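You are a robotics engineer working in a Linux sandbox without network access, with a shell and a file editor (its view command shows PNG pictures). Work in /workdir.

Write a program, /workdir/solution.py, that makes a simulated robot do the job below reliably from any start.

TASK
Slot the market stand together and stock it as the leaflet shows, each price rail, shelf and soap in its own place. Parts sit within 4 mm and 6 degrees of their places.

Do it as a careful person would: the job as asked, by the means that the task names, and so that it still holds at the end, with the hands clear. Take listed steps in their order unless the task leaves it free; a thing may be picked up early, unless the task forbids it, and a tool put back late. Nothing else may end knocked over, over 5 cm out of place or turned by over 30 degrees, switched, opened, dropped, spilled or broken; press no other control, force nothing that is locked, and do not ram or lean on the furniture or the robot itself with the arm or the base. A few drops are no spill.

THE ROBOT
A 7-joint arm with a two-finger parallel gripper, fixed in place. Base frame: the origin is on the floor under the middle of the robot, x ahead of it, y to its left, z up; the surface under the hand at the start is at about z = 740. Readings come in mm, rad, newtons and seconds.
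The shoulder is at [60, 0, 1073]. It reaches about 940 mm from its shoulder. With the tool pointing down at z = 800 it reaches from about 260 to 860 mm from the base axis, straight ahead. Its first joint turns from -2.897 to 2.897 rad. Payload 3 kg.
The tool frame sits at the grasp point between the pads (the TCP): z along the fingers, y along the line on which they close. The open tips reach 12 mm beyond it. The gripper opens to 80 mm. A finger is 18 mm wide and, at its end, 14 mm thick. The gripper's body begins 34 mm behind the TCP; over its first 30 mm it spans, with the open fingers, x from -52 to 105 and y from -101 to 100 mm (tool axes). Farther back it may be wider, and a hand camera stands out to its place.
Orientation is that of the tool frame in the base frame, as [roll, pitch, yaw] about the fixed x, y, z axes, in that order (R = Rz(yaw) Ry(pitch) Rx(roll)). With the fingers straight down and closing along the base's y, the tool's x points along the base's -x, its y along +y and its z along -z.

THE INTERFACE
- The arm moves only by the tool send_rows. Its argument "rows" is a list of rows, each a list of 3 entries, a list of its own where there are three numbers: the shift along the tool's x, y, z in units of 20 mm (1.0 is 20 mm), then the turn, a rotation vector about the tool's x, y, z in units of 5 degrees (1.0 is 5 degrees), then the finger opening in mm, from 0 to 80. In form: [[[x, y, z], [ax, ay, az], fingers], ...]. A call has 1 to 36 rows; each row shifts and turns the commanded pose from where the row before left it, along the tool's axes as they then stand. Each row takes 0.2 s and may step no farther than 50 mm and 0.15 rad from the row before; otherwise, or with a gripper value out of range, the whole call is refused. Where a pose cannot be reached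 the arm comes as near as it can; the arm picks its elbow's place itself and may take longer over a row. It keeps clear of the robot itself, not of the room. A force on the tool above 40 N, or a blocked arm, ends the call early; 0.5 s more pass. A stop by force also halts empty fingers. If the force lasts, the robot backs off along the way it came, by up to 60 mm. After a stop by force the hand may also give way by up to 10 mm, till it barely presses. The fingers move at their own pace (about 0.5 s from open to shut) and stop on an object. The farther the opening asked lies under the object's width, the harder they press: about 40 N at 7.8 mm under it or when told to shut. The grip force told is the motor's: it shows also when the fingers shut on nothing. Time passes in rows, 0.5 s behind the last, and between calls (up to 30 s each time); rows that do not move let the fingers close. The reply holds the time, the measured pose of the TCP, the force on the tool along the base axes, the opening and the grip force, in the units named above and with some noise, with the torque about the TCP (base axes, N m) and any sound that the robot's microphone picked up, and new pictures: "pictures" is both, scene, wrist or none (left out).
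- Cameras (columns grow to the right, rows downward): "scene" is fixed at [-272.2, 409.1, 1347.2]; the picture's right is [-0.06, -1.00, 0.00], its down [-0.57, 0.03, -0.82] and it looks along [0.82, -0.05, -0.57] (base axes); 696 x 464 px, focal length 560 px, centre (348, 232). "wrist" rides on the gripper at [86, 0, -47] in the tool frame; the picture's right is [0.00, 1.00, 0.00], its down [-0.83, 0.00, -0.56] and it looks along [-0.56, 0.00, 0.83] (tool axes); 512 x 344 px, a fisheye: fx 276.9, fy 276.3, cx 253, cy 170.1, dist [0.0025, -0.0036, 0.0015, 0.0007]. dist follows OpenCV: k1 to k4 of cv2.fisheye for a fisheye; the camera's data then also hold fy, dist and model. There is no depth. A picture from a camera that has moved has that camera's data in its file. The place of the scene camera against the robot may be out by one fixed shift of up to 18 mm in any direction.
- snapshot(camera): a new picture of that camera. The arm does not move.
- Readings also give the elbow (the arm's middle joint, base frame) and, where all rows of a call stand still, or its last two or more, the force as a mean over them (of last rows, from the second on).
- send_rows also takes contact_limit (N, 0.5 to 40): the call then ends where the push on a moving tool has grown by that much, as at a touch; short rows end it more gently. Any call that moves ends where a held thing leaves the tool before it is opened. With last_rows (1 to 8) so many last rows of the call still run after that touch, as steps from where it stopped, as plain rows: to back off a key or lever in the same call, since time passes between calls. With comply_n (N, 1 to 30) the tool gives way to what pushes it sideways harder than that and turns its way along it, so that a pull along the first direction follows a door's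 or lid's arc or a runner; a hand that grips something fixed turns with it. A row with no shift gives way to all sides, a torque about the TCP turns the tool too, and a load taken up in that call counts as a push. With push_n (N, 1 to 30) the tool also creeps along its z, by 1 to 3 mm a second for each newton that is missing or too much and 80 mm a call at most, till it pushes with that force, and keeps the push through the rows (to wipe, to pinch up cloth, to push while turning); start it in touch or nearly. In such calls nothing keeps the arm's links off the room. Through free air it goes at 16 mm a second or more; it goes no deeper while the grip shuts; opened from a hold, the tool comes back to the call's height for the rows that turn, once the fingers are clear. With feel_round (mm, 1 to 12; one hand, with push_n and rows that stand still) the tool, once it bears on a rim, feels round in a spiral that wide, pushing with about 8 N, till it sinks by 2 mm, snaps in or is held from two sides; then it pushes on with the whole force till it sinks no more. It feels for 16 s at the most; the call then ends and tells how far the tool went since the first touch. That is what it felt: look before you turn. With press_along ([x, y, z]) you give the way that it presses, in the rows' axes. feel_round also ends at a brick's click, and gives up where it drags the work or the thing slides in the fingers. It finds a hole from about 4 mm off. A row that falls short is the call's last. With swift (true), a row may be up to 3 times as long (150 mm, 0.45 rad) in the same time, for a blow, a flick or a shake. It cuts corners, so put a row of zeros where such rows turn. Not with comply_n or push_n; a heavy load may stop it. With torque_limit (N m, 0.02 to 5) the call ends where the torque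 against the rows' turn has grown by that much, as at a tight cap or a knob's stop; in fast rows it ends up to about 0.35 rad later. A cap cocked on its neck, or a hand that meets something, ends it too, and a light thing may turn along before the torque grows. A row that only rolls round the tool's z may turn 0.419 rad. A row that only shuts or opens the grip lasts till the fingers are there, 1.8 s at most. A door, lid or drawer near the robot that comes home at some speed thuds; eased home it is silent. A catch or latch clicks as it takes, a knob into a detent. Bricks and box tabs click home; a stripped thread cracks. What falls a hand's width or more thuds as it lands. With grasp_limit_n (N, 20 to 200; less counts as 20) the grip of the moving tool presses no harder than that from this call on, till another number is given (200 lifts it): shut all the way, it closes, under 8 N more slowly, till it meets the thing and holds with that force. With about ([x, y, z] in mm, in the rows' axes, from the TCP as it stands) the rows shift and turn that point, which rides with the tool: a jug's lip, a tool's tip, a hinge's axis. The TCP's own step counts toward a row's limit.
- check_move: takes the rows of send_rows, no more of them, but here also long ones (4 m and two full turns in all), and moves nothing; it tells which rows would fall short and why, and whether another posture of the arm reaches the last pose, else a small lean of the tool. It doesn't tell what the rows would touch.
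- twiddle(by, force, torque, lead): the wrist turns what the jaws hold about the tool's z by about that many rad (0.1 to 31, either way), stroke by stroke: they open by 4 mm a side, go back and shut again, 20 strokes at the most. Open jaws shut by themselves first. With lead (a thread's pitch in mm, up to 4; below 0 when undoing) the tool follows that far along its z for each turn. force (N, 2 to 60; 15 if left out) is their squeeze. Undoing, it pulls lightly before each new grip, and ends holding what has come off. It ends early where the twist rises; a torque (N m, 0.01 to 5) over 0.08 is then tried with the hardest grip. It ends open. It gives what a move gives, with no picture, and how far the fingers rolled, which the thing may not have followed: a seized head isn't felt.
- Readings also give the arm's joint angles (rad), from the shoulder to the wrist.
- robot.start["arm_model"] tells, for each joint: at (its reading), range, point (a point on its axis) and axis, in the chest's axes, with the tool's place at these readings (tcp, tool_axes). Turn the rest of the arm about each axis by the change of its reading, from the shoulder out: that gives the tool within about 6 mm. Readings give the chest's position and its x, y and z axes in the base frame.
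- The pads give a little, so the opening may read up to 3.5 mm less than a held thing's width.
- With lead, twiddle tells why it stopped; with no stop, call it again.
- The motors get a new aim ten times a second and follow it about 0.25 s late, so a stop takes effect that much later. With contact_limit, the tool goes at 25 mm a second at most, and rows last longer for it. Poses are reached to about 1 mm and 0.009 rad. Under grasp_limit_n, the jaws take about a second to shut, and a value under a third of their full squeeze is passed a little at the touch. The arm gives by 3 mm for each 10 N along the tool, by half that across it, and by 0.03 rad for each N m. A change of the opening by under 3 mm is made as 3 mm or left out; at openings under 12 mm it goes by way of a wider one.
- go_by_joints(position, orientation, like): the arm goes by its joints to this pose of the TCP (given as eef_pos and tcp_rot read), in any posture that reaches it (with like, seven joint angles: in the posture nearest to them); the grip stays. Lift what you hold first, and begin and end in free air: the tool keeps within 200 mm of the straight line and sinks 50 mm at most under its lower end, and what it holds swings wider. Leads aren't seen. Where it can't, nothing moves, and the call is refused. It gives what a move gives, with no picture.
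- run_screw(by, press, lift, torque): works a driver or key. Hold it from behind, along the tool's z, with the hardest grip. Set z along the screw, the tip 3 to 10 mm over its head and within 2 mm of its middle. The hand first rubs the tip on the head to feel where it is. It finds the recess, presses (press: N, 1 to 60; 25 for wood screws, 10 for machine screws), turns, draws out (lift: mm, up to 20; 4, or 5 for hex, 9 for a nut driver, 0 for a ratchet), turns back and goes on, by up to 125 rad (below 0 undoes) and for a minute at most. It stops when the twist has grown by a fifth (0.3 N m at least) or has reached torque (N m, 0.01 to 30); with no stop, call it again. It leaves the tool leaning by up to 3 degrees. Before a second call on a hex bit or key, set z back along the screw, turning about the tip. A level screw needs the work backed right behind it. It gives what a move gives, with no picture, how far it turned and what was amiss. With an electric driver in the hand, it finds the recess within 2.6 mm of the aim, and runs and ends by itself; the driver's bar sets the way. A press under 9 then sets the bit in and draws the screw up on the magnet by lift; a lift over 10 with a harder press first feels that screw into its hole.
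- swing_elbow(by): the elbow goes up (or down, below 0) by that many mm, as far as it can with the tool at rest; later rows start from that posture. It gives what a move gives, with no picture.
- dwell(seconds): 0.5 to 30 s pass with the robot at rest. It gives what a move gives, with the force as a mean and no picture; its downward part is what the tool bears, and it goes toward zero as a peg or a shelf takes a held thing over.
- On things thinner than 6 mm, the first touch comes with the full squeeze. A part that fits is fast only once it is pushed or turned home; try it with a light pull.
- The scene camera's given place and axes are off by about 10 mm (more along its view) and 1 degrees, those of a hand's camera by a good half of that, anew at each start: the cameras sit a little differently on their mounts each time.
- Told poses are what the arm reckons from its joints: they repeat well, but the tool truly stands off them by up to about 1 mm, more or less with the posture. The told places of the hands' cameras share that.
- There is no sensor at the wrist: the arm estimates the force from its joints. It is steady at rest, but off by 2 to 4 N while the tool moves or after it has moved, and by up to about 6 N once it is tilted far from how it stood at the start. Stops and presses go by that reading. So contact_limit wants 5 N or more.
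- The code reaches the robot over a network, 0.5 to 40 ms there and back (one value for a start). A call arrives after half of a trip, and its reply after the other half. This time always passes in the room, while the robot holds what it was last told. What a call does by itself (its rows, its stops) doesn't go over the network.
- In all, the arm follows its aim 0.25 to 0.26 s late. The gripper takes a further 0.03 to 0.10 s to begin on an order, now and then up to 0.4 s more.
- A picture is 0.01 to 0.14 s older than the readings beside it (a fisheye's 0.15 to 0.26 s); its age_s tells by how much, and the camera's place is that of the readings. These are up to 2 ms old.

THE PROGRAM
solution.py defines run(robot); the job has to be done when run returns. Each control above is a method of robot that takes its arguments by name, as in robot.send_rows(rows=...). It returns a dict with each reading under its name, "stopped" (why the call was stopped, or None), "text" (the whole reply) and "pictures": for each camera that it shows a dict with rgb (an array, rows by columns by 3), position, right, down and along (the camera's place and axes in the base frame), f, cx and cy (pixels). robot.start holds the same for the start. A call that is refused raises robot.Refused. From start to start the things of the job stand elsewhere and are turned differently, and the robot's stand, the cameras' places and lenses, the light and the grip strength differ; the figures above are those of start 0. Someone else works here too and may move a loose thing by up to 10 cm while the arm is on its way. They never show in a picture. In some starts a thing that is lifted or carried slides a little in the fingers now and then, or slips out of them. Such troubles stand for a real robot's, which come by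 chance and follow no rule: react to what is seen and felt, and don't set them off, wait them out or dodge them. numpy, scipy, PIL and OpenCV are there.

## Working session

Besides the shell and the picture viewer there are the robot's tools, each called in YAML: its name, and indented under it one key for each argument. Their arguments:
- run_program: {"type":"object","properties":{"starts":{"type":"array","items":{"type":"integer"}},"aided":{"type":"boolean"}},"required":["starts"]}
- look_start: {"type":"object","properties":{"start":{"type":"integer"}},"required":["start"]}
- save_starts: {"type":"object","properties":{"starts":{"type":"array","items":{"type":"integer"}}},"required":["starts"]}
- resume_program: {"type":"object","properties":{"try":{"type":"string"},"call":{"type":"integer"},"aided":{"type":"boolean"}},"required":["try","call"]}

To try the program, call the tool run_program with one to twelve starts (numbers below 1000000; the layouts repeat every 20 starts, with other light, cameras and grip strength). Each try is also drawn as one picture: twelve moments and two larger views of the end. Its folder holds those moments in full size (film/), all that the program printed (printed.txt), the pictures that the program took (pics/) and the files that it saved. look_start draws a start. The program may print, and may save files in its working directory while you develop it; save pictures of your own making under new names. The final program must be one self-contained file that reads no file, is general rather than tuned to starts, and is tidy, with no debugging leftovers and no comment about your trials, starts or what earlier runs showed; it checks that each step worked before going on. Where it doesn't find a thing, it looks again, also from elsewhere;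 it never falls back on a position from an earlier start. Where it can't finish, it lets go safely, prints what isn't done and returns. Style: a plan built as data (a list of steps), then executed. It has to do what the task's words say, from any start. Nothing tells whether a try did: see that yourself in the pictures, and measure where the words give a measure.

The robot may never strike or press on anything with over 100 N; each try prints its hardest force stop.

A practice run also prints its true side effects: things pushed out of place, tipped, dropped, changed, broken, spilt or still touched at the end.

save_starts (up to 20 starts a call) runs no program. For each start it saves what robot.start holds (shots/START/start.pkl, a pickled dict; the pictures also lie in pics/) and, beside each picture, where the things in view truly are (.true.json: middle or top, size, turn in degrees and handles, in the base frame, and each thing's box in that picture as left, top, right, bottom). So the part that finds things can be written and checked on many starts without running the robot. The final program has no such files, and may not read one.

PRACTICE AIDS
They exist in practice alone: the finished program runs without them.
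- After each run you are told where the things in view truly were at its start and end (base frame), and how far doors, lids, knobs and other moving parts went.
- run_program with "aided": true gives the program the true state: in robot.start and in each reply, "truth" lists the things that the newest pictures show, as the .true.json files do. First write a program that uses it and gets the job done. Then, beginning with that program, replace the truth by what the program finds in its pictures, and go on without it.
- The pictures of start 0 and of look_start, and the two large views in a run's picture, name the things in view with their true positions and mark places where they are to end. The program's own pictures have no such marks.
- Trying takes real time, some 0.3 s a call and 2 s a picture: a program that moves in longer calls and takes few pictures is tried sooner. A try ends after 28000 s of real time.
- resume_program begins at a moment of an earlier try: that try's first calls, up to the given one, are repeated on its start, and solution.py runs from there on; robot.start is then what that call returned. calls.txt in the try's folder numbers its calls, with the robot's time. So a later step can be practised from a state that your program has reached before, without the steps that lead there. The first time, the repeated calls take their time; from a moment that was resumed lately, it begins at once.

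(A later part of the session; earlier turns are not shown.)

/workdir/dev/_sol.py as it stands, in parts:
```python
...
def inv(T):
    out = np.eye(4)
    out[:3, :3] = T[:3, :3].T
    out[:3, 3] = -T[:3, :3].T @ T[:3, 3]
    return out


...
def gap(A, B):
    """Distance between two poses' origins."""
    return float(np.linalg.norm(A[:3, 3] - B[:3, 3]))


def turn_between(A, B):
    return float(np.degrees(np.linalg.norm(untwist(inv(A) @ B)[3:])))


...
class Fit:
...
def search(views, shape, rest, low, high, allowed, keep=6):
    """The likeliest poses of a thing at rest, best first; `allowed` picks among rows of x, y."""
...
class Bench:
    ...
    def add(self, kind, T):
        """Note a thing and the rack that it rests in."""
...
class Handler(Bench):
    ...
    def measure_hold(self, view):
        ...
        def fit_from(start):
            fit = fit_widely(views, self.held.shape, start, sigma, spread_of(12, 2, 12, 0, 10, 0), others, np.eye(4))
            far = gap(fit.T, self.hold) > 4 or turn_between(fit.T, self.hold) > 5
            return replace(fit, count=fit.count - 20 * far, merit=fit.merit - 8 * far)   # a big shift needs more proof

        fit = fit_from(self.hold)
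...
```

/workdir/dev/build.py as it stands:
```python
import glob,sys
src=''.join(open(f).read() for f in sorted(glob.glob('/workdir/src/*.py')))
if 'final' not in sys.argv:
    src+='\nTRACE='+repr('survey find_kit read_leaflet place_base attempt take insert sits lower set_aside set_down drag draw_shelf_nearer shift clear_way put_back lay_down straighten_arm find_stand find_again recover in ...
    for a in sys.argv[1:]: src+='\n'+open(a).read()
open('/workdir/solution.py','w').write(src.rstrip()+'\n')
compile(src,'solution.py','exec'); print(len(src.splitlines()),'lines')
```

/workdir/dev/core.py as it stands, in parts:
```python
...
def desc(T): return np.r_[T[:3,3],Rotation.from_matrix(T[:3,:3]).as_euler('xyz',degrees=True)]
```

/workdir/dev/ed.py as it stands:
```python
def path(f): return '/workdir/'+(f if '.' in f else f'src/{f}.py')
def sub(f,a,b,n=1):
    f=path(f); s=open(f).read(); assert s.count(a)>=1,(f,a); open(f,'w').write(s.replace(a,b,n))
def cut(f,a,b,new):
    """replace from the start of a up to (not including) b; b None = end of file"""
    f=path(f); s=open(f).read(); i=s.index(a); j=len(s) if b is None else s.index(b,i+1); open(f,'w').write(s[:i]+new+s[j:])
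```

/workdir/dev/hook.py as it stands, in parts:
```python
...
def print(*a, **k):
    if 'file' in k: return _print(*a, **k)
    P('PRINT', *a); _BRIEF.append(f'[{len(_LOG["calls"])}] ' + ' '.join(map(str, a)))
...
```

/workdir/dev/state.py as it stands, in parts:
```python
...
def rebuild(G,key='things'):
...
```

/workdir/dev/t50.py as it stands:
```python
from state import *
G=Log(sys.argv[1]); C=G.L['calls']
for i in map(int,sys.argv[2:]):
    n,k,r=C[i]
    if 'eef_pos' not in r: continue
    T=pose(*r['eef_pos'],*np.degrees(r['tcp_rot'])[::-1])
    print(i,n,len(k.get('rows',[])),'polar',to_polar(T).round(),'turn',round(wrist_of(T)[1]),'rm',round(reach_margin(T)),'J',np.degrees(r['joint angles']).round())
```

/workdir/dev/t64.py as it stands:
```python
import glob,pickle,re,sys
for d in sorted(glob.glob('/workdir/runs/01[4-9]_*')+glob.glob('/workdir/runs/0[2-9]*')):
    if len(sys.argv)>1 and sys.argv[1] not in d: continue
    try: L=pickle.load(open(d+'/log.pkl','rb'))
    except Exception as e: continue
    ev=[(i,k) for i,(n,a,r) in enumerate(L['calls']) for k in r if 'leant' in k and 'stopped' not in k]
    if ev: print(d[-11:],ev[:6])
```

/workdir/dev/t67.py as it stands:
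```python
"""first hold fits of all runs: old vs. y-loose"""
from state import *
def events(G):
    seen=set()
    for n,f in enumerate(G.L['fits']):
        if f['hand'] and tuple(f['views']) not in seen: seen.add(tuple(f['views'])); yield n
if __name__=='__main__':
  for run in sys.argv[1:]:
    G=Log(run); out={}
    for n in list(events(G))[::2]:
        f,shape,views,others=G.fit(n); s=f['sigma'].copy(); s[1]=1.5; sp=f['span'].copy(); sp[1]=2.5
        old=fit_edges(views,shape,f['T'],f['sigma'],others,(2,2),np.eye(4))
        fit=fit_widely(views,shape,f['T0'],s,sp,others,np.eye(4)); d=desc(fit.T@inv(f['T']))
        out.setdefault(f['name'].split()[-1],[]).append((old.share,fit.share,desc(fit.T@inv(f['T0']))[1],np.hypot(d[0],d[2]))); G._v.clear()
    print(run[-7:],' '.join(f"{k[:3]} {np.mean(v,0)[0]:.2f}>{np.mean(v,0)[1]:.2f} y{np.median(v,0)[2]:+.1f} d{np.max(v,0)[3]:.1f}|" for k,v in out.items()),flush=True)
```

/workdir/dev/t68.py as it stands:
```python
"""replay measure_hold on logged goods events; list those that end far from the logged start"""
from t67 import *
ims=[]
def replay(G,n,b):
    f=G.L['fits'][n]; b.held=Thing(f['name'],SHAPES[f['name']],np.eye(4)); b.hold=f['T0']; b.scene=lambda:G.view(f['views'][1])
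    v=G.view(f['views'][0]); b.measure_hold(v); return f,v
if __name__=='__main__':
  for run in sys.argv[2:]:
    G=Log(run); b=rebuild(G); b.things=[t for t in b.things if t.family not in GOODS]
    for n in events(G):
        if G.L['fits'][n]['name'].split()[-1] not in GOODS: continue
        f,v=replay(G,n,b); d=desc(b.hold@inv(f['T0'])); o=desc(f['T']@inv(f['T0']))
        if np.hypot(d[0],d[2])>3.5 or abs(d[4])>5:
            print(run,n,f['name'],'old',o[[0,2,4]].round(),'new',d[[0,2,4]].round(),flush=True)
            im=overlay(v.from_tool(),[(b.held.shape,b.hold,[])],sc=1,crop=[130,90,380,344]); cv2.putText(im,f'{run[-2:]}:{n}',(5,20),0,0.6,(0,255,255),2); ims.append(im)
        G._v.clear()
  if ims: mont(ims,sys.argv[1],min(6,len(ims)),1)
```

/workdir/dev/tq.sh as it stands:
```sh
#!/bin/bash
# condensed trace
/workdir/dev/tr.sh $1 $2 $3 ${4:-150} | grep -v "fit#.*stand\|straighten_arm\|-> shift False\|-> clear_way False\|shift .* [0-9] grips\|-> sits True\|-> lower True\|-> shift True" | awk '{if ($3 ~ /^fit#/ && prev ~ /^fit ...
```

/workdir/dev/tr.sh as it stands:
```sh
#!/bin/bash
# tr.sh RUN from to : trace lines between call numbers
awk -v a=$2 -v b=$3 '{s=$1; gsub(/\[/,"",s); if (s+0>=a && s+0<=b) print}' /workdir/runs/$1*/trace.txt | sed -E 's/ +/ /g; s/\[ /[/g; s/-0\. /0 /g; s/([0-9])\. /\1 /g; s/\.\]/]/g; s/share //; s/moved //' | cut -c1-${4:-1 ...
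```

View /workdir/v/show.png

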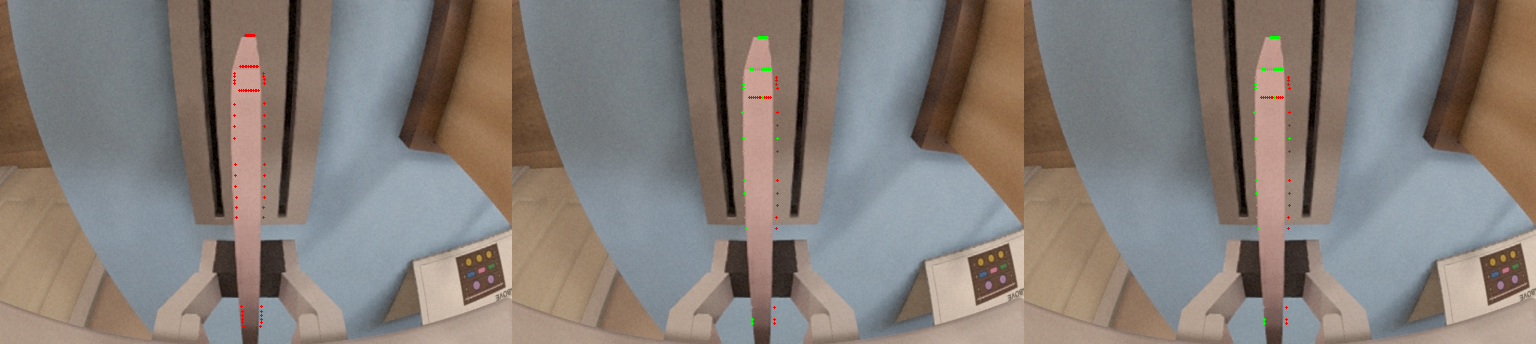

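```bash
cd /workdir/dev; cat > t69.py <<'EOF'
"""hold shift (last accepted, vs. at the grip) against where the first touch came"""
import glob,re,sys
for d in sorted(glob.glob('/workdir/runs/02[1-9]_*')+glob.glob('/workdir/runs/03*')):
    if len(sys.argv)>1 and sys.argv[1] not in d: continue
    try: lines=open(d+'/trace.txt').read().splitlines()
    except: continue
    ev=[]; tot=None; first=False; seen=set()
    for l in lines:
        m=re.search(r'\] +take ([a-z ]+?) \d',l)
        if m: kind=m.group(1); tot=[0,0,0]; first=True
        m=re.search(r'fit#(\d+) ([a-z ]+) HELD (\S+) share (\S+).*moved \[(.*)\]',l)
        if m and m.group(3) not in seen:
            seen.add(m.group(3)); v=[float(x) for x in m.group(5).split()]; tot=[tot[0]+v[0],tot[1]+v[2],tot[2]+v[4]]; n=m.group(1)
        if re.search(r'\] +lower ',l): low=True; entry=float(l.split()[-1])
        m=re.search(r'feel (TOUCH|free) end-goal \[(.*?)\]',l)
        if m and first and locals().get('low'):
            z=float(m.group(2).split()[2])-4; first=False
            if kind.split()[-1] in('sign','rail','panel','shelf') and max(abs(tot[0]),abs(tot[1]))>3.5: ev.append(f'{kind} f{n} x{tot[0]:.0f} z{tot[1]:.0f} p{tot[2]:.0f} touch{z:+.0f}')
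        if m: low=False
    if ev: print(d[-11:],'|'.join(ev))
EOF
python t69.py; grep -n "^def sign_shape\|^def .*sign" -A16 ../src/b_shapes.py | head -40; grep -n "^def prism\|^def plate\|^def outline_edges" -A26 ../src/b_shapes.py | head -60
```

```text
021_start64 soap rail f37 x0 z11 p0 touch+1
021_start66 candle rail f52 x7 z-2 p-0 touch+0
021_start67 panel f15 x8 z15 p0 touch+1
024_start88 sign f44 x1 z-9 p-1 touch+9
95:def prism(outline, axis, low, high, smooth=False, hole=False, least=4):
96-    """Edges of an anticlockwise outline drawn out along an axis; of a hole, those round its floor."""
97-    others = [i for i in range(3) if i != axis]
98-    up = np.eye(3)[axis]
99-    corners = np.zeros((len(outline), 3))
100-    corners[:, others] = outline
101-    sides = np.roll(corners, -1, 0) - corners
102-    normals = np.zeros_like(sides)
103-    normals[:, others] = unit(sides[:, others[::-1]] * [1, -1]) * (-1 if hole else 1)
104-    depth, rows = (high - low) * up, []
105-    for i, (a, side, n) in enumerate(zip(corners, sides, normals)):
106-        if hole:
107-            rows += edge(a + high * up, a + side + high * up, (up, n), (0 * n, 0 * n))
108-            rows += edge(a + low * up, a + side + low * up, (n, n), (8 * n, 8 * n))
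109-            continue
110-        rows += edge(a + high * up, a + side + high * up, (up, n), (-8 * n, -depth))
111-        rows += edge(a + low * up, a + side + low * up, (-up, n), (-8 * n, depth))
112-        flat = smooth or n @ normals[i - 1] > 0.9
113-        across = (0 * side, 0 * side) if flat else (side, -sides[i - 1])
114-        rows += edge(a + low * up, a + high * up, (n, normals[i - 1]), across, 1.0, least)
115-    return np.array(rows)
116-
117-
118-def chamfered(outline, sizes):
119-    """The outline with each corner cut off by its size."""
120-    outline = np.array(outline, float)
121-    before, after = unit(np.roll(outline, 1, 0) - outline), unit(np.roll(outline, -1, 0) - outline)
--
172:def plate_shape(colour, height, notch, arch=0.0):
173-    """A price rail or the sign: a plate along x with two notches in its lower edge."""
174-    foot = [(-112, 0)]
175-    for x in (-GROOVE_X, GROOVE_X):
176-        foot += [(x - 3.3, 0), (x - 3.3, notch), (x + 3.3, notch), (x + 3.3, 0)]
177-    xs = 112 * np.cos(np.linspace(0, np.pi, 13 if arch else 2))
178-    zs = height - arch * (1 - np.sqrt(1 - (xs / 112) ** 2))
179-    boxes = [[(x1, -3, 0), (x0, 3, min(z0, z1))] for x0, x1, z0, z1 in zip(xs, xs[1:], zs, zs[1:])]
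180-    edges = prism(np.array(foot + [(112, 0)] + list(zip(xs, zs))), 1, -3, 3, least=12)
181-    brow = height - arch - 2
182-    inside = lattice((-109, 0, brow), (109, 0, brow), 6)
183-    if arch:
184-        inside = np.vstack([inside, lattice((-50, 0, height - 5), (50, 0, height - 5), 10)])
185-    beyond = np.array([(s * x, 0, brow) for s in (-1, 1) for x in (116, 120, 124)])
186-    return Shape(boxes, edges, [(colour, inside, 1.0), (colour, beyond, -0.2)], colour=colour)
187-
188-
189-def shelf_shape(ware):
190-    """Its walnut top shows no edge against its own walnut sides, but they do against the birch below."""
191-    pockets = [oblong(x, 0, 41.7, 21.6) if ware == "soap" else circle(x, 18.6 if ware == "tin" else 20.5)
192-               for x in POCKETS[ware]]
193-    outer = prism(oblong(0, 0, 230, 50), 2, 0, SHELF_THICK)
194-    upper, lower = outer[:, 2, 2] > 0.5, outer[:, 2, 2] < -0.5
195-    seam = outer[upper].copy()
196-    seam[:, 0, 2], seam[:, 2], seam[:, 4], seam[:, 5] = POCKET_FLOOR, seam[:, 3], 4 * UP, -5 * UP
197-    outer[upper, 4:], outer[lower, 5] = 0, 5 * UP
198-    edges = [outer, seam, *(prism(p, 2, POCKET_FLOOR, POCKET_RIM, hole=True) for p in pockets)]
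```

```bash
cd /workdir/dev; cat > e33.py <<'EOF'
from ed import *
sub('h_hand','''            far = gap(fit.T, self.hold) > 4 or turn_between(fit.T, self.hold) > 5
            return replace(fit, count=fit.count - 20 * far, merit=fit.merit - 8 * far)   # a big shift needs more proof
''','''            far = gap(fit.T, self.hold) > 4 or turn_between(fit.T, self.hold) > 5       # that needs more proof
            if (fit.T @ self.grasp.T)[:3, 3] @ down < -5:                               # nothing slides upward
                return Fit(self.hold, 0.0, 0, -np.inf)
            return replace(fit, count=fit.count - 20 * far, merit=fit.merit - 8 * far)
''')
EOF
python e33.py; cd ..; python dev/build.py; cd dev; sed -i "s/b.hold=f\['T0'\];/b.hold=f['T0']; b.grasp=Grip(inv(f['T0']),0,0);/" t68.py; python - <<'EOF'
from t68 import *
for run,ns in (('024_start88',[43]),('021_start64',[36,37]),('021_start67',[14,15]),('021_start66',[51,52,120]),('023_start83',[79])):
    G=Log(run); b=rebuild(G); b.things=[b.base]; ev=list(events(G))
    for n in sorted({max(e for e in ev if e<=n) for n in ns}):
        f,v=replay(G,n,b); print(run,n,f['name'],desc(b.hold@inv(f['T0'])).round(1),'old',desc(f['T']@inv(f['T0'])).round(1))
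EOF
```

```text
2373 lines
024_start88 43 sign [-0.6 -0.5  0.2 -0.2  0.1 -0.2] old [ 1.   0.1 -8.  -0.3 -0.7 -0.2]
021_start64 35 soap rail [ 0.3  0.4 10.5  0.   0.1  0.2] old [ 0.3  0.3 10.5  0.   0.1  0.3]
021_start64 37 soap rail [-0.3  0.3  0.1  0.   0.1 -0.1] old [-0.3  0.3  0.1  0.   0.1 -0.1]
021_start67 13 panel [ 8.   0.  15.7  0.  -0.1  0.1] old [ 8.   0.  15.7  0.  -0.1  0.1]
021_start67 15 panel [-0.3  0.1 -0.3  0.1  0.1  0. ] old [-0.3  0.1 -0.3  0.1  0.1  0. ]
021_start66 50 candle rail [ 4.6 -1.4 -1.9 -0.1 -1.7 -0.2] old [ 7.2 -0.1 -3.2  0.  -0.4 -0.1]
021_start66 52 candle rail [-0.  -0.7  1.6 -0.1  0.2 -0.1] old [-0.  -0.5  1.7 -0.1  0.2 -0.3]
021_start66 120 candle [ 8.  -1.3 22.8 -0.1 -2.7  0. ] old [-19.6  -0.  -12.8  -0.    9.2   0. ]
023_start83 79 candle [17.6  0.6 22.3 -0.  11.7  0. ] old [ 8.7 -0.  -8.9  0.  -6.6 -0. ]
```

run_program:
  starts: [94,95,96,97,99,100,101,102,103,104]

```text
start 94: the program ran to its end; ended at 1013 s after 532 calls; force stops 0; side effects: none; picture: runs/025_start94/film.png
truly, at the start (base frame, mm): stand base middle [511.0, 445.0, 750.0], turned -52.0 degrees; stepped side panel middle [678.0, 323.0, 839.0], turned -54.0 degrees; stepped side panel middle [709.0, 281.0, 839.0], turned -54.0 degrees; price rail middle [585.0, 106.0, 761.0], turned -53.0 degrees; price rail middle [612.0, 126.0, 761.0], turned -53.0 degrees; price rail middle [558.0, 86.0, 761.0], turned -53.0 degrees; arched sign middle [638.0, 145.0, 784.0], turned -53.0 degrees; tin shelf middle [367.0, 692.0, 758.0], turned -49.0 degrees; soap shelf middle [427.0, 745.0, 758.0], turned -49.0 degrees; candle shelf middle [307.0, 639.0, 758.0], turned -49.0 degrees; balm tin middle [214.0, 621.0, 751.0], turned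 -143.0 degrees; guest soap middle [373.0, 334.0, 763.0], turned 17.0 degrees; balm tin middle [224.0, 524.0, 751.0], turned -81.0 degrees; guest soap middle [310.0, 284.0, 763.0], turned 155.0 degrees; balm tin middle [328.0, 378.0, 751.0], turned -61.0 degrees; guest soap middle [263.0, 406.0, 763.0], turned -70.0 degrees
truly, at the end (base frame, mm): stand base middle [511.0, 447.0, 750.0], turned -54.0 degrees; stepped side panel middle [569.0, 370.0, 840.0], turned -54.0 degrees; stepped side panel middle [454.0, 524.0, 840.0], turned -54.0 degrees; price rail middle [446.0, 399.0, 779.0], turned -53.0 degrees; price rail middle [488.0, 430.0, 819.0], turned -53.0 degrees; price rail middle [530.0, 461.0, 859.0], turned -53.0 degrees; arched sign middle [694.0, 302.0, 800.0], turned -144.0 degrees; tin shelf middle [459.0, 409.0, 800.0], turned -53.0 degrees; soap shelf middle [498.0, 762.0, 744.0], turned -43.0 degrees; candle shelf middle [307.0, 639.0, 758.0], turned -48.0 degrees; balm tin middle [214.0, 621.0, 751.0], turned -143.0 degrees; guest soap middle [373.0, 334.0, 763.0], turned 17.0 degrees; balm tin middle [224.0, 524.0, 751.0], turned -81.0 degrees; guest soap middle [310.0, 284.0, 763.0], turned 155.0 degrees; balm tin middle [328.0, 378.0, 751.0], turned -61.0 degrees; guest soap middle [263.0, 406.0, 763.0], turned -70.0 degrees
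[337] soap shelf: it has slipped out of the fingers
[378] soap shelf: the soap shelf can't be reached
[397] soap shelf: the soap shelf can't be reached
[416] soap shelf: the soap shelf can't be reached
[435] soap shelf: the soap shelf can't be reached
[454] soap shelf: the soap shelf can't be reached
[532] Not done: soap shelf (middle tabs), candle shelf (top tabs), sign (posts), candle (pocket 1 of the top shelf), candle (pocket 2 of the top shelf), green soap (pocket 1 of the middle shelf), pink soap (pocket 2 of the middle shelf), blue soap (pocket 3 of the middle shelf), tin (pocket 1 of the lowest shelf), tin (pocket 2 of the lowest shelf), tin (pocket 3 of the lowest shelf)
done 6/17 calls 532 pics 119 real 1872s cpu 362s mem 1007

start 95: the program ran to its end; ended at 1275 s after 861 calls; force stops 0; side effects: none; picture: runs/025_start95/film.png
truly, at the start (base frame, mm): stand base middle [619.0, 481.0, 750.0], turned -44.0 degrees; stepped side panel middle [770.0, 322.0, 839.0], turned -72.0 degrees; stepped side panel middle [787.0, 273.0, 839.0], turned -72.0 degrees; price rail middle [637.0, 102.0, 761.0], turned -45.0 degrees; price rail middle [660.0, 125.0, 761.0], turned -45.0 degrees; price rail middle [614.0, 79.0, 761.0], turned -45.0 degrees; arched sign middle [684.0, 149.0, 784.0], turned -45.0 degrees; tin shelf middle [390.0, 639.0, 758.0], turned -42.0 degrees; soap shelf middle [444.0, 698.0, 758.0], turned -42.0 degrees; candle shelf middle [336.0, 579.0, 758.0], turned -42.0 degrees; balm tin middle [202.0, 524.0, 751.0], turned -56.0 degrees; guest soap middle [421.0, 443.0, 763.0], turned -9.0 degrees; balm tin middle [476.0, 370.0, 751.0], turned 175.0 degrees; guest soap middle [269.0, 744.0, 763.0], turned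 114.0 degrees; balm tin middle [372.0, 394.0, 751.0], turned -104.0 degrees; guest soap middle [305.0, 424.0, 763.0], turned 111.0 degrees
truly, at the end (base frame, mm): stand base middle [599.0, 458.0, 750.0], turned -47.0 degrees; stepped side panel middle [664.0, 388.0, 840.0], turned -47.0 degrees; stepped side panel middle [533.0, 528.0, 840.0], turned -47.0 degrees; price rail middle [539.0, 403.0, 779.0], turned -47.0 degrees; price rail middle [577.0, 438.0, 819.0], turned -47.0 degrees; price rail middle [615.0, 473.0, 859.0], turned -47.0 degrees; arched sign middle [655.0, 511.0, 941.0], turned 133.0 degrees; tin shelf middle [550.0, 414.0, 800.0], turned -47.0 degrees; soap shelf middle [589.0, 450.0, 840.0], turned -47.0 degrees; candle shelf middle [627.0, 485.0, 880.0], turned -47.0 degrees; balm tin middle [509.0, 457.0, 811.0], turned -165.0 degrees; guest soap middle [548.0, 494.0, 863.0], turned -46.0 degrees; balm tin middle [591.0, 369.0, 811.0], turned -172.0 degrees; guest soap middle [588.0, 450.0, 863.0], turned 133.0 degrees; balm tin middle [550.0, 412.0, 811.0], turned -166.0 degrees; guest soap middle [630.0, 406.0, 863.0], turned 133.0 degrees
[307] tin shelf: it has slipped out of the fingers
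[707] tin: the tin didn't come up
[708] tin: it has slipped out of the fingers
[861] The stand is built and stocked.
done 17/17 calls 861 pics 155 real 2307s cpu 224s mem 1028

start 96: the program ran to its end; ended at 1604 s after 1018 calls; force stops 0; side effects: none; picture: runs/025_start96/film.png
truly, at the start (base frame, mm): stand base middle [696.0, 331.0, 750.0], turned -46.0 degrees; stepped side panel middle [882.0, 243.0, 839.0], turned -49.0 degrees; stepped side panel middle [916.0, 203.0, 839.0], turned -49.0 degrees; price rail middle [794.0, 21.0, 761.0], turned -53.0 degrees; price rail middle [821.0, 41.0, 761.0], turned -53.0 degrees; price rail middle [768.0, 1.0, 761.0], turned -53.0 degrees; arched sign middle [847.0, 61.0, 784.0], turned -53.0 degrees; tin shelf middle [491.0, 565.0, 758.0], turned -44.0 degrees; soap shelf middle [546.0, 622.0, 758.0], turned -44.0 degrees; candle shelf middle [435.0, 507.0, 758.0], turned -44.0 degrees; balm tin middle [464.0, 227.0, 751.0], turned 29.0 degrees; guest soap middle [622.0, 182.0, 763.0], turned -152.0 degrees; balm tin middle [301.0, 413.0, 751.0], turned -162.0 degrees; guest soap middle [454.0, 314.0, 763.0], turned 111.0 degrees; balm tin middle [395.0, 376.0, 751.0], turned 71.0 degrees; guest soap middle [542.0, 233.0, 763.0], turned -84.0 degrees
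truly, at the end (base frame, mm): stand base middle [694.0, 324.0, 750.0], turned -45.0 degrees; stepped side panel middle [626.0, 391.0, 840.0], turned -45.0 degrees; stepped side panel middle [762.0, 256.0, 840.0], turned -45.0 degrees; price rail middle [637.0, 266.0, 779.0], turned -45.0 degrees; price rail middle [674.0, 303.0, 819.0], turned 135.0 degrees; price rail middle [710.0, 340.0, 859.0], turned -45.0 degrees; arched sign middle [749.0, 378.0, 941.0], turned -45.0 degrees; tin shelf middle [648.0, 277.0, 800.0], turned -45.0 degrees; soap shelf middle [685.0, 315.0, 840.0], turned -45.0 degrees; candle shelf middle [722.0, 351.0, 880.0], turned -45.0 degrees; balm tin middle [511.0, 448.0, 758.0], turned 81.0 degrees; guest soap middle [643.0, 358.0, 863.0], turned 135.0 degrees; balm tin middle [646.0, 277.0, 811.0], turned 78.0 degrees; guest soap middle [685.0, 316.0, 863.0], turned 135.0 degrees; balm tin middle [605.0, 319.0, 811.0], turned -34.0 degrees; guest soap middle [728.0, 273.0, 863.0], turned -45.0 degrees
[74] The panel doesn't sit right.
[697] tin: it has slipped out of the fingers
[816] tin: the fingers met something on their way to the tin
[837] tin: the fingers met something on their way to the tin
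[858] tin: the fingers met something on their way to the tin
[879] tin: the fingers met something on their way to the tin
[1018] Not done: tin (pocket 3 of the lowest shelf)
done 16/17 calls 1018 pics 189 real 2604s cpu 248s mem 995

start 97: the program ran to its end; ended at 1478 s after 954 calls; force stops 0; side effects: none; picture: runs/025_start97/film.png
truly, at the start (base frame, mm): stand base middle [435.0, 544.0, 750.0], turned -129.0 degrees; stepped side panel middle [646.0, 405.0, 839.0], turned -41.0 degrees; stepped side panel middle [685.0, 372.0, 839.0], turned -41.0 degrees; price rail middle [512.0, 199.0, 761.0], turned -40.0 degrees; price rail middle [533.0, 225.0, 761.0], turned -40.0 degrees; price rail middle [491.0, 174.0, 761.0], turned -40.0 degrees; arched sign middle [554.0, 250.0, 784.0], turned -40.0 degrees; tin shelf middle [267.0, 752.0, 758.0], turned -43.0 degrees; soap shelf middle [321.0, 810.0, 758.0], turned -43.0 degrees; candle shelf middle [212.0, 694.0, 758.0], turned -43.0 degrees; balm tin middle [54.0, 635.0, 751.0], turned -22.0 degrees; guest soap middle [249.0, 369.0, 763.0], turned -48.0 degrees; balm tin middle [21.0, 580.0, 751.0], turned 123.0 degrees; guest soap middle [330.0, 333.0, 763.0], turned -172.0 degrees; balm tin middle [203.0, 552.0, 751.0], turned 48.0 degrees; guest soap middle [189.0, 454.0, 763.0], turned 35.0 degrees
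truly, at the end (base frame, mm): stand base middle [452.0, 576.0, 750.0], turned -127.0 degrees; stepped side panel middle [394.0, 499.0, 840.0], turned 53.0 degrees; stepped side panel middle [508.0, 653.0, 840.0], turned 53.0 degrees; price rail middle [516.0, 528.0, 779.0], turned -127.0 degrees; price rail middle [474.0, 559.0, 819.0], turned -127.0 degrees; price rail middle [432.0, 590.0, 859.0], turned -127.0 degrees; arched sign middle [389.0, 623.0, 941.0], turned -127.0 degrees; tin shelf middle [504.0, 538.0, 800.0], turned 53.0 degrees; soap shelf middle [461.0, 569.0, 840.0], turned 53.0 degrees; candle shelf middle [420.0, 600.0, 880.0], turned -127.0 degrees; balm tin middle [469.0, 489.0, 811.0], turned -70.0 degrees; guest soap middle [425.0, 522.0, 863.0], turned 53.0 degrees; balm tin middle [505.0, 537.0, 811.0], turned 87.0 degrees; guest soap middle [461.0, 570.0, 863.0], turned -127.0 degrees; balm tin middle [540.0, 586.0, 811.0], turned 151.0 degrees; guest soap middle [497.0, 618.0, 863.0], turned 53.0 degrees
[54] panel: the stand has been moved
[304] candle rail: it has slipped out of the fingers
[384] tin shelf: it has slipped out of the fingers
[803] tin: it has slipped out of the fingers
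[954] The stand is built and stocked.
done 17/17 calls 954 pics 172 real 2536s cpu 247s mem 1652

start 99: the program ran to its end; ended at 1201 s after 825 calls; force stops 0; side effects: none; picture: runs/025_start99/film.png
truly, at the start (base frame, mm): stand base middle [540.0, 526.0, 750.0], turned -41.0 degrees; stepped side panel middle [738.0, 451.0, 839.0], turned -38.0 degrees; stepped side panel middle [779.0, 419.0, 839.0], turned -38.0 degrees; price rail middle [638.0, 213.0, 761.0], turned -47.0 degrees; price rail middle [662.0, 236.0, 761.0], turned -47.0 degrees; price rail middle [614.0, 190.0, 761.0], turned -47.0 degrees; arched sign middle [686.0, 258.0, 784.0], turned -47.0 degrees; tin shelf middle [347.0, 740.0, 758.0], turned -41.0 degrees; soap shelf middle [400.0, 800.0, 758.0], turned -41.0 degrees; candle shelf middle [295.0, 680.0, 758.0], turned -41.0 degrees; balm tin middle [330.0, 443.0, 751.0], turned 24.0 degrees; guest soap middle [358.0, 497.0, 763.0], turned -36.0 degrees; balm tin middle [196.0, 663.0, 751.0], turned 26.0 degrees; guest soap middle [267.0, 504.0, 763.0], turned -152.0 degrees; balm tin middle [325.0, 548.0, 751.0], turned -28.0 degrees; guest soap middle [387.0, 386.0, 763.0], turned 161.0 degrees
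truly, at the end (base frame, mm): stand base middle [536.0, 520.0, 750.0], turned -41.0 degrees; stepped side panel middle [463.0, 582.0, 840.0], turned -41.0 degrees; stepped side panel middle [608.0, 456.0, 840.0], turned -41.0 degrees; price rail middle [483.0, 458.0, 779.0], turned -41.0 degrees; price rail middle [517.0, 497.0, 819.0], turned -41.0 degrees; price rail middle [551.0, 536.0, 859.0], turned -41.0 degrees; arched sign middle [587.0, 578.0, 941.0], turned 139.0 degrees; tin shelf middle [493.0, 470.0, 800.0], turned -41.0 degrees; soap shelf middle [527.0, 510.0, 840.0], turned -41.0 degrees; candle shelf middle [562.0, 548.0, 880.0], turned -41.0 degrees; balm tin middle [539.0, 430.0, 811.0], turned 58.0 degrees; guest soap middle [482.0, 550.0, 863.0], turned -41.0 degrees; balm tin middle [493.0, 469.0, 811.0], turned 15.0 degrees; guest soap middle [527.0, 511.0, 863.0], turned 139.0 degrees; balm tin middle [447.0, 508.0, 811.0], turned -8.0 degrees; guest soap middle [573.0, 471.0, 863.0], turned 139.0 degrees
[352] soap shelf: it has slipped out of the fingers
[825] The stand is built and stocked.
done 17/17 calls 825 pics 146 real 2249s cpu 208s mem 1030

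start 100: the program ran to its end; ended at 1147 s after 809 calls; force stops 0; side effects: none; picture: runs/025_start100/film.png
truly, at the start (base frame, mm): stand base middle [605.0, 392.0, 750.0], turned -45.0 degrees; stepped side panel middle [782.0, 270.0, 839.0], turned -61.0 degrees; stepped side panel middle [808.0, 224.0, 839.0], turned -61.0 degrees; price rail middle [676.0, 65.0, 761.0], turned -51.0 degrees; price rail middle [701.0, 86.0, 761.0], turned -51.0 degrees; price rail middle [650.0, 44.0, 761.0], turned -51.0 degrees; arched sign middle [727.0, 107.0, 784.0], turned -51.0 degrees; tin shelf middle [412.0, 606.0, 758.0], turned -40.0 degrees; soap shelf middle [463.0, 668.0, 758.0], turned -40.0 degrees; candle shelf middle [361.0, 545.0, 758.0], turned -40.0 degrees; balm tin middle [222.0, 569.0, 751.0], turned -122.0 degrees; guest soap middle [513.0, 241.0, 763.0], turned 46.0 degrees; balm tin middle [288.0, 470.0, 751.0], turned -145.0 degrees; guest soap middle [321.0, 410.0, 763.0], turned -113.0 degrees; balm tin middle [402.0, 388.0, 751.0], turned 75.0 degrees; guest soap middle [437.0, 275.0, 763.0], turned 119.0 degrees
truly, at the end (base frame, mm): stand base middle [603.0, 391.0, 750.0], turned -45.0 degrees; stepped side panel middle [536.0, 460.0, 840.0], turned -45.0 degrees; stepped side panel middle [671.0, 323.0, 840.0], turned -45.0 degrees; price rail middle [547.0, 334.0, 779.0], turned -45.0 degrees; price rail middle [583.0, 371.0, 819.0], turned -45.0 degrees; price rail middle [620.0, 408.0, 859.0], turned -45.0 degrees; arched sign middle [659.0, 447.0, 941.0], turned -45.0 degrees; tin shelf middle [557.0, 346.0, 800.0], turned -45.0 degrees; soap shelf middle [595.0, 383.0, 840.0], turned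 -45.0 degrees; candle shelf middle [632.0, 419.0, 880.0], turned -45.0 degrees; balm tin middle [556.0, 345.0, 811.0], turned 119.0 degrees; guest soap middle [553.0, 426.0, 863.0], turned -45.0 degrees; balm tin middle [514.0, 388.0, 811.0], turned 95.0 degrees; guest soap middle [595.0, 384.0, 863.0], turned 135.0 degrees; balm tin middle [600.0, 302.0, 811.0], turned 121.0 degrees; guest soap middle [638.0, 341.0, 863.0], turned 135.0 degrees
[809] The stand is built and stocked.
done 17/17 calls 809 pics 147 real 2136s cpu 199s mem 920

start 101: the program ran to its end; ended at 1285 s after 827 calls; force stops 0; side effects: none; picture: runs/025_start101/film.png
truly, at the start (base frame, mm): stand base middle [557.0, 427.0, 750.0], turned -126.0 degrees; stepped side panel middle [711.0, 289.0, 839.0], turned -39.0 degrees; stepped side panel middle [751.0, 256.0, 839.0], turned -39.0 degrees; price rail middle [616.0, 65.0, 761.0], turned -45.0 degrees; price rail middle [640.0, 88.0, 761.0], turned -45.0 degrees; price rail middle [593.0, 41.0, 761.0], turned -45.0 degrees; arched sign middle [663.0, 111.0, 784.0], turned -45.0 degrees; tin shelf middle [321.0, 562.0, 758.0], turned -39.0 degrees; soap shelf middle [371.0, 624.0, 758.0], turned -39.0 degrees; candle shelf middle [271.0, 500.0, 758.0], turned -39.0 degrees; balm tin middle [131.0, 515.0, 751.0], turned -102.0 degrees; guest soap middle [253.0, 348.0, 763.0], turned -53.0 degrees; balm tin middle [468.0, 258.0, 751.0], turned -133.0 degrees; guest soap middle [437.0, 189.0, 763.0], turned -174.0 degrees; balm tin middle [195.0, 658.0, 751.0], turned -34.0 degrees; guest soap middle [377.0, 294.0, 763.0], turned -49.0 degrees
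truly, at the end (base frame, mm): stand base middle [557.0, 429.0, 750.0], turned -126.0 degrees; stepped side panel middle [501.0, 352.0, 840.0], turned -126.0 degrees; stepped side panel middle [614.0, 506.0, 840.0], turned -126.0 degrees; price rail middle [492.0, 477.0, 779.0], turned -126.0 degrees; price rail middle [535.0, 446.0, 819.0], turned -126.0 degrees; price rail middle [576.0, 415.0, 859.0], turned -126.0 degrees; arched sign middle [620.0, 383.0, 941.0], turned -126.0 degrees; tin shelf middle [505.0, 468.0, 800.0], turned -126.0 degrees; soap shelf middle [547.0, 436.0, 840.0], turned -126.0 degrees; candle shelf middle [590.0, 406.0, 880.0], turned -126.0 degrees; balm tin middle [504.0, 469.0, 811.0], turned 42.0 degrees; guest soap middle [583.0, 484.0, 863.0], turned 54.0 degrees; balm tin middle [469.0, 418.0, 811.0], turned 131.0 degrees; guest soap middle [548.0, 436.0, 863.0], turned 54.0 degrees; balm tin middle [540.0, 517.0, 811.0], turned 139.0 degrees; guest soap middle [513.0, 388.0, 863.0], turned -126.0 degrees
[827] The stand is built and stocked.
done 17/17 calls 827 pics 150 real 2372s cpu 242s mem 1016

start 102: the program ran to its end; ended at 1073 s after 755 calls; force stops 0; side effects: none; picture: runs/025_start102/film.png
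truly, at the start (base frame, mm): stand base middle [469.0, 479.0, 750.0], turned -44.0 degrees; stepped side panel middle [606.0, 372.0, 839.0], turned -50.0 degrees; stepped side panel middle [639.0, 332.0, 839.0], turned -50.0 degrees; price rail middle [558.0, 123.0, 761.0], turned -49.0 degrees; price rail middle [583.0, 145.0, 761.0], turned -49.0 degrees; price rail middle [533.0, 102.0, 761.0], turned -49.0 degrees; arched sign middle [609.0, 166.0, 784.0], turned -49.0 degrees; tin shelf middle [284.0, 667.0, 758.0], turned -50.0 degrees; soap shelf middle [346.0, 718.0, 758.0], turned -50.0 degrees; candle shelf middle [223.0, 616.0, 758.0], turned -50.0 degrees; balm tin middle [92.0, 526.0, 751.0], turned 127.0 degrees; guest soap middle [224.0, 461.0, 763.0], turned -116.0 degrees; balm tin middle [354.0, 393.0, 751.0], turned -43.0 degrees; guest soap middle [158.0, 555.0, 763.0], turned -17.0 degrees; balm tin middle [143.0, 482.0, 751.0], turned 82.0 degrees; guest soap middle [285.0, 448.0, 763.0], turned -50.0 degrees
truly, at the end (base frame, mm): stand base middle [467.0, 478.0, 750.0], turned -47.0 degrees; stepped side panel middle [533.0, 408.0, 840.0], turned -47.0 degrees; stepped side panel middle [401.0, 548.0, 840.0], turned -47.0 degrees; price rail middle [408.0, 423.0, 779.0], turned -47.0 degrees; price rail middle [446.0, 458.0, 819.0], turned -47.0 degrees; price rail middle [483.0, 493.0, 859.0], turned -47.0 degrees; arched sign middle [524.0, 531.0, 941.0], turned -47.0 degrees; tin shelf middle [419.0, 433.0, 800.0], turned -47.0 degrees; soap shelf middle [458.0, 469.0, 840.0], turned -47.0 degrees; candle shelf middle [496.0, 505.0, 880.0], turned -47.0 degrees; balm tin middle [418.0, 433.0, 811.0], turned -9.0 degrees; guest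 soap middle [417.0, 514.0, 863.0], turned -47.0 degrees; balm tin middle [459.0, 389.0, 811.0], turned -45.0 degrees; guest soap middle [458.0, 469.0, 863.0], turned -46.0 degrees; balm tin middle [377.0, 476.0, 811.0], turned -52.0 degrees; guest soap middle [499.0, 426.0, 863.0], turned -47.0 degrees
[755] The stand is built and stocked.
done 17/17 calls 755 pics 135 real 2095s cpu 185s mem 892

start 103: the program ran to its end; ended at 1170 s after 805 calls; force stops 0; side effects: none; picture: runs/025_start103/film.png
truly, at the start (base frame, mm): stand base middle [499.0, 488.0, 750.0], turned 40.0 degrees; stepped side panel middle [664.0, 409.0, 839.0], turned -38.0 degrees; stepped side panel middle [705.0, 377.0, 839.0], turned -38.0 degrees; price rail middle [607.0, 172.0, 761.0], turned -39.0 degrees; price rail middle [628.0, 198.0, 761.0], turned -39.0 degrees; price rail middle [587.0, 147.0, 761.0], turned -39.0 degrees; arched sign middle [649.0, 224.0, 784.0], turned -39.0 degrees; tin shelf middle [310.0, 695.0, 758.0], turned -45.0 degrees; soap shelf middle [366.0, 752.0, 758.0], turned -45.0 degrees; candle shelf middle [254.0, 638.0, 758.0], turned -45.0 degrees; balm tin middle [260.0, 453.0, 751.0], turned 82.0 degrees; guest soap middle [351.0, 343.0, 763.0], turned -15.0 degrees; balm tin middle [78.0, 635.0, 751.0], turned -163.0 degrees; guest soap middle [146.0, 614.0, 763.0], turned -78.0 degrees; balm tin middle [201.0, 523.0, 751.0], turned -160.0 degrees; guest soap middle [302.0, 402.0, 763.0], turned -24.0 degrees
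truly, at the end (base frame, mm): stand base middle [476.0, 525.0, 750.0], turned 40.0 degrees; stepped side panel middle [402.0, 463.0, 840.0], turned 40.0 degrees; stepped side panel middle [549.0, 587.0, 840.0], turned 40.0 degrees; price rail middle [527.0, 463.0, 779.0], turned 40.0 degrees; price rail middle [494.0, 503.0, 819.0], turned -140.0 degrees; price rail middle [460.0, 543.0, 859.0], turned -140.0 degrees; arched sign middle [425.0, 585.0, 941.0], turned -140.0 degrees; tin shelf middle [518.0, 475.0, 800.0], turned -140.0 degrees; soap shelf middle [483.0, 515.0, 840.0], turned 40.0 degrees; candle shelf middle [450.0, 555.0, 880.0], turned -140.0 degrees; balm tin middle [564.0, 514.0, 811.0], turned -163.0 degrees; guest soap middle [437.0, 477.0, 863.0], turned 40.0 degrees; balm tin middle [472.0, 435.0, 811.0], turned 162.0 degrees; guest soap middle [483.0, 516.0, 863.0], turned -140.0 degrees; balm tin middle [518.0, 474.0, 811.0], turned -61.0 degrees; guest soap middle [529.0, 555.0, 863.0], turned 40.0 degrees
[54] panel: the stand has been moved
[805] The stand is built and stocked.
done 17/17 calls 805 pics 147 real 2295s cpu 210s mem 1334

start 104: the program ran to its end; ended at 1237 s after 832 calls; force stops 0; side effects: none; picture: runs/025_start104/film.png
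truly, at the start (base frame, mm): stand base middle [463.0, 392.0, 750.0], turned -45.0 degrees; stepped side panel middle [663.0, 313.0, 839.0], turned -34.0 degrees; stepped side panel middle [706.0, 283.0, 839.0], turned -34.0 degrees; price rail middle [564.0, 104.0, 761.0], turned -47.0 degrees; price rail middle [588.0, 126.0, 761.0], turned -47.0 degrees; price rail middle [540.0, 81.0, 761.0], turned -47.0 degrees; arched sign middle [611.0, 149.0, 784.0], turned -47.0 degrees; tin shelf middle [274.0, 592.0, 758.0], turned -45.0 degrees; soap shelf middle [330.0, 648.0, 758.0], turned -45.0 degrees; candle shelf middle [217.0, 535.0, 758.0], turned -45.0 degrees; balm tin middle [94.0, 509.0, 751.0], turned -89.0 degrees; guest soap middle [245.0, 284.0, 763.0], turned -62.0 degrees; balm tin middle [175.0, 423.0, 751.0], turned -21.0 degrees; guest soap middle [256.0, 391.0, 763.0], turned 33.0 degrees; balm tin middle [423.0, 661.0, 751.0], turned -56.0 degrees; guest soap middle [488.0, 579.0, 763.0], turned -115.0 degrees
truly, at the end (base frame, mm): stand base middle [461.0, 388.0, 750.0], turned -45.0 degrees; stepped side panel middle [528.0, 320.0, 840.0], turned -45.0 degrees; stepped side panel middle [393.0, 456.0, 840.0], turned -45.0 degrees; price rail middle [403.0, 331.0, 779.0], turned -45.0 degrees; price rail middle [440.0, 368.0, 819.0], turned -45.0 degrees; price rail middle [477.0, 404.0, 859.0], turned -45.0 degrees; arched sign middle [516.0, 443.0, 941.0], turned -45.0 degrees; tin shelf middle [414.0, 342.0, 800.0], turned -45.0 degrees; soap shelf middle [451.0, 380.0, 840.0], turned -45.0 degrees; candle shelf middle [488.0, 415.0, 880.0], turned -45.0 degrees; balm tin middle [372.0, 384.0, 811.0], turned 141.0 degrees; guest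 soap middle [409.0, 423.0, 863.0], turned 135.0 degrees; balm tin middle [413.0, 341.0, 811.0], turned -124.0 degrees; guest soap middle [451.0, 381.0, 863.0], turned -45.0 degrees; balm tin middle [456.0, 299.0, 811.0], turned -30.0 degrees; guest soap middle [494.0, 337.0, 863.0], turned -45.0 degrees
[509] candle: the arm fell short
[741] tin: the tin isn't where it was
[832] The stand is built and stocked.
done 17/17 calls 832 pics 150 real 2363s cpu 220s mem 1078
```

```bash
cd /workdir; cp -r src dev/src_025; cd dev; python t64.py 025; ./tq.sh 025_start94 318 380 130 | head -20; ./tq.sh 025_start96 795 840 130 | head -16; ./tq.sh 025_start104 495 512 150 | tail -8; python t50.py 025_start104 507 508
```

```text
[318  feel free end-goal [-0.1 0.3 0.9] F [0.8, -0.1, 0.3]
[319  attempt soap shelf
[319  take soap shelf 5.7 grip[0 -18 18 0 0 180] [400.1 722.4 755.7 0 0 -48.5]->[500.7 440.7 836.9 0 0 -53.5]
[324  fit#66 soap shelf [v57] 0.98 n 238 [0.5 0.5 0 0 0 0.1]
[327  fit#67 soap shelf [v57,v58] 0.98 n 433 [-0.2 -0.2 -0.1 0 0 0 ]
[329  feel free end-goal [0.2 0.2 0.3] F [-0.1, -1.7, 0.1]
[335  grip (0, 200) -> 13.2 36.0 F [-1.5, -1.1, 0.7]
[336  insert soap shelf [0 -13 96 0 0 0]
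[337  !! stopped in row 9: the held thing left the tool; the commanded pose is now the measured one | heard: thud stopped in
[337  PRINT soap shelf: it has slipped out of the fingers
[337  recover
[340  find_again soap shelf
[351  fit#68 soap shelf [v59,v60,v61] 1.00 n 136 [-0.6 0.3 -0.6 -0.6 -0.2 0.7]
[360  fit#71 soap shelf [v62,v63,v64] 0.98 n 167 [-0.1 0 -0.1 0.6 -0.1 0 ]
[360  attempt soap shelf
[360  clear_way soap shelf [500.7 440.7 836.9 0 0 -53.5] 2 grips
[360  shift soap shelf 169 grips
[360  clear_way soap shelf [500.7 440.7 836.9 0 0 -53.5] 169 grips
[360  find_again soap shelf
[369  fit#74 soap shelf [v65,v66,v67] 1.00 n 119 [0.1 -0.3 -0.1 0.2 0.1 -0.1]
[800  sits tin [v144]
[800  attempt tin
[800  clear_way tin [690.4 235 800.7 0 0 -45 ] 4 grips
[800  take tin 39.3 grip[0 0 16 0 -45 180] [521.3 447.8 758.7 -144.4 -88.4 143.6]->[690.4 235 800.7 0 0 -135 ]
[811  fit#175 tin [v145,v146,v147] 0.72 n 228 [0.6 0.2 -0.5 4.2 -0.1 -0.6]
[814  fit#176 tin [v145,v146,v147,v148] 0.66 n 247 [-0.2 0.3 0.6 -0.8 -0.4 0.9]
[816  feel TOUCH end-goal [-7.8 0.7 10.3] F [0.4, 0.2, 0.7]
[816  PRINT tin: the fingers met something on their way to the tin
[816  recover
[817  attempt tin
[817  clear_way tin [690.4 235 800.7 0 0 -45 ] 4 grips
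[817  take tin 44.7 grip[0 0 16 0 -45 0] [520.8 448.2 758.1 10 87.9 -170.5]->[690.4 235 800.7 0 0 45 ]
[832  fit#177 tin [v149,v150,v151] 0.74 n 222 [0.3 0.2 0.6 -1 0 -1.7]
[835  fit#178 tin [v149,v150,v151,v152] 0.72 n 252 [0.2 -0.3 0.4 1 0.2 1.1]
[837  feel TOUCH end-goal [-6.5 1.1 9.2] F [-1.0, -0.6, 5.6]
[837  PRINT tin: the fingers met something on their way to the tin
[504  fit#95 candle [v90] 0.93 n 99 [0.2 -0.5 1.4 0.1 0 2.2]
[507  fit#96 candle [v90,v91] 0.86 n 183 [-0.1 -0.2 0.2 0.1 0 0.2]
[509  !! None | out of reach, approached as far as the arm can: row 1 (row 1: joint 1, 6 at its end (1 is at the shoulder); short by 4.0 mm and 0
[509  PRINT candle: the arm fell short
[509  recover
[510  attempt candle
[510  take candle 12.7 grip[0 0 38 0 -15 90] [330.7 314.9 741.8 0.2 0 -28.2]->[519 390.4 880.9 0 0 -45.1]
[511  !! None | out of reach, approached as far as the arm can: row 7 (row 7: joint 1, 6 at its end (1 is at the shoulder); short by 19.0 mm and
507 send_rows 2 polar [407.  49. 790.  28. -22.   0.] turn 41 rm 8 J [ 164.  -48. -112.  153.   64.  -33. -106.]
508 send_rows 8 polar [407.  49. 790.  28. -22.   0.] turn 41 rm 8 J [ 164.  -48. -112.  153.   64.  -33. -106.]
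```

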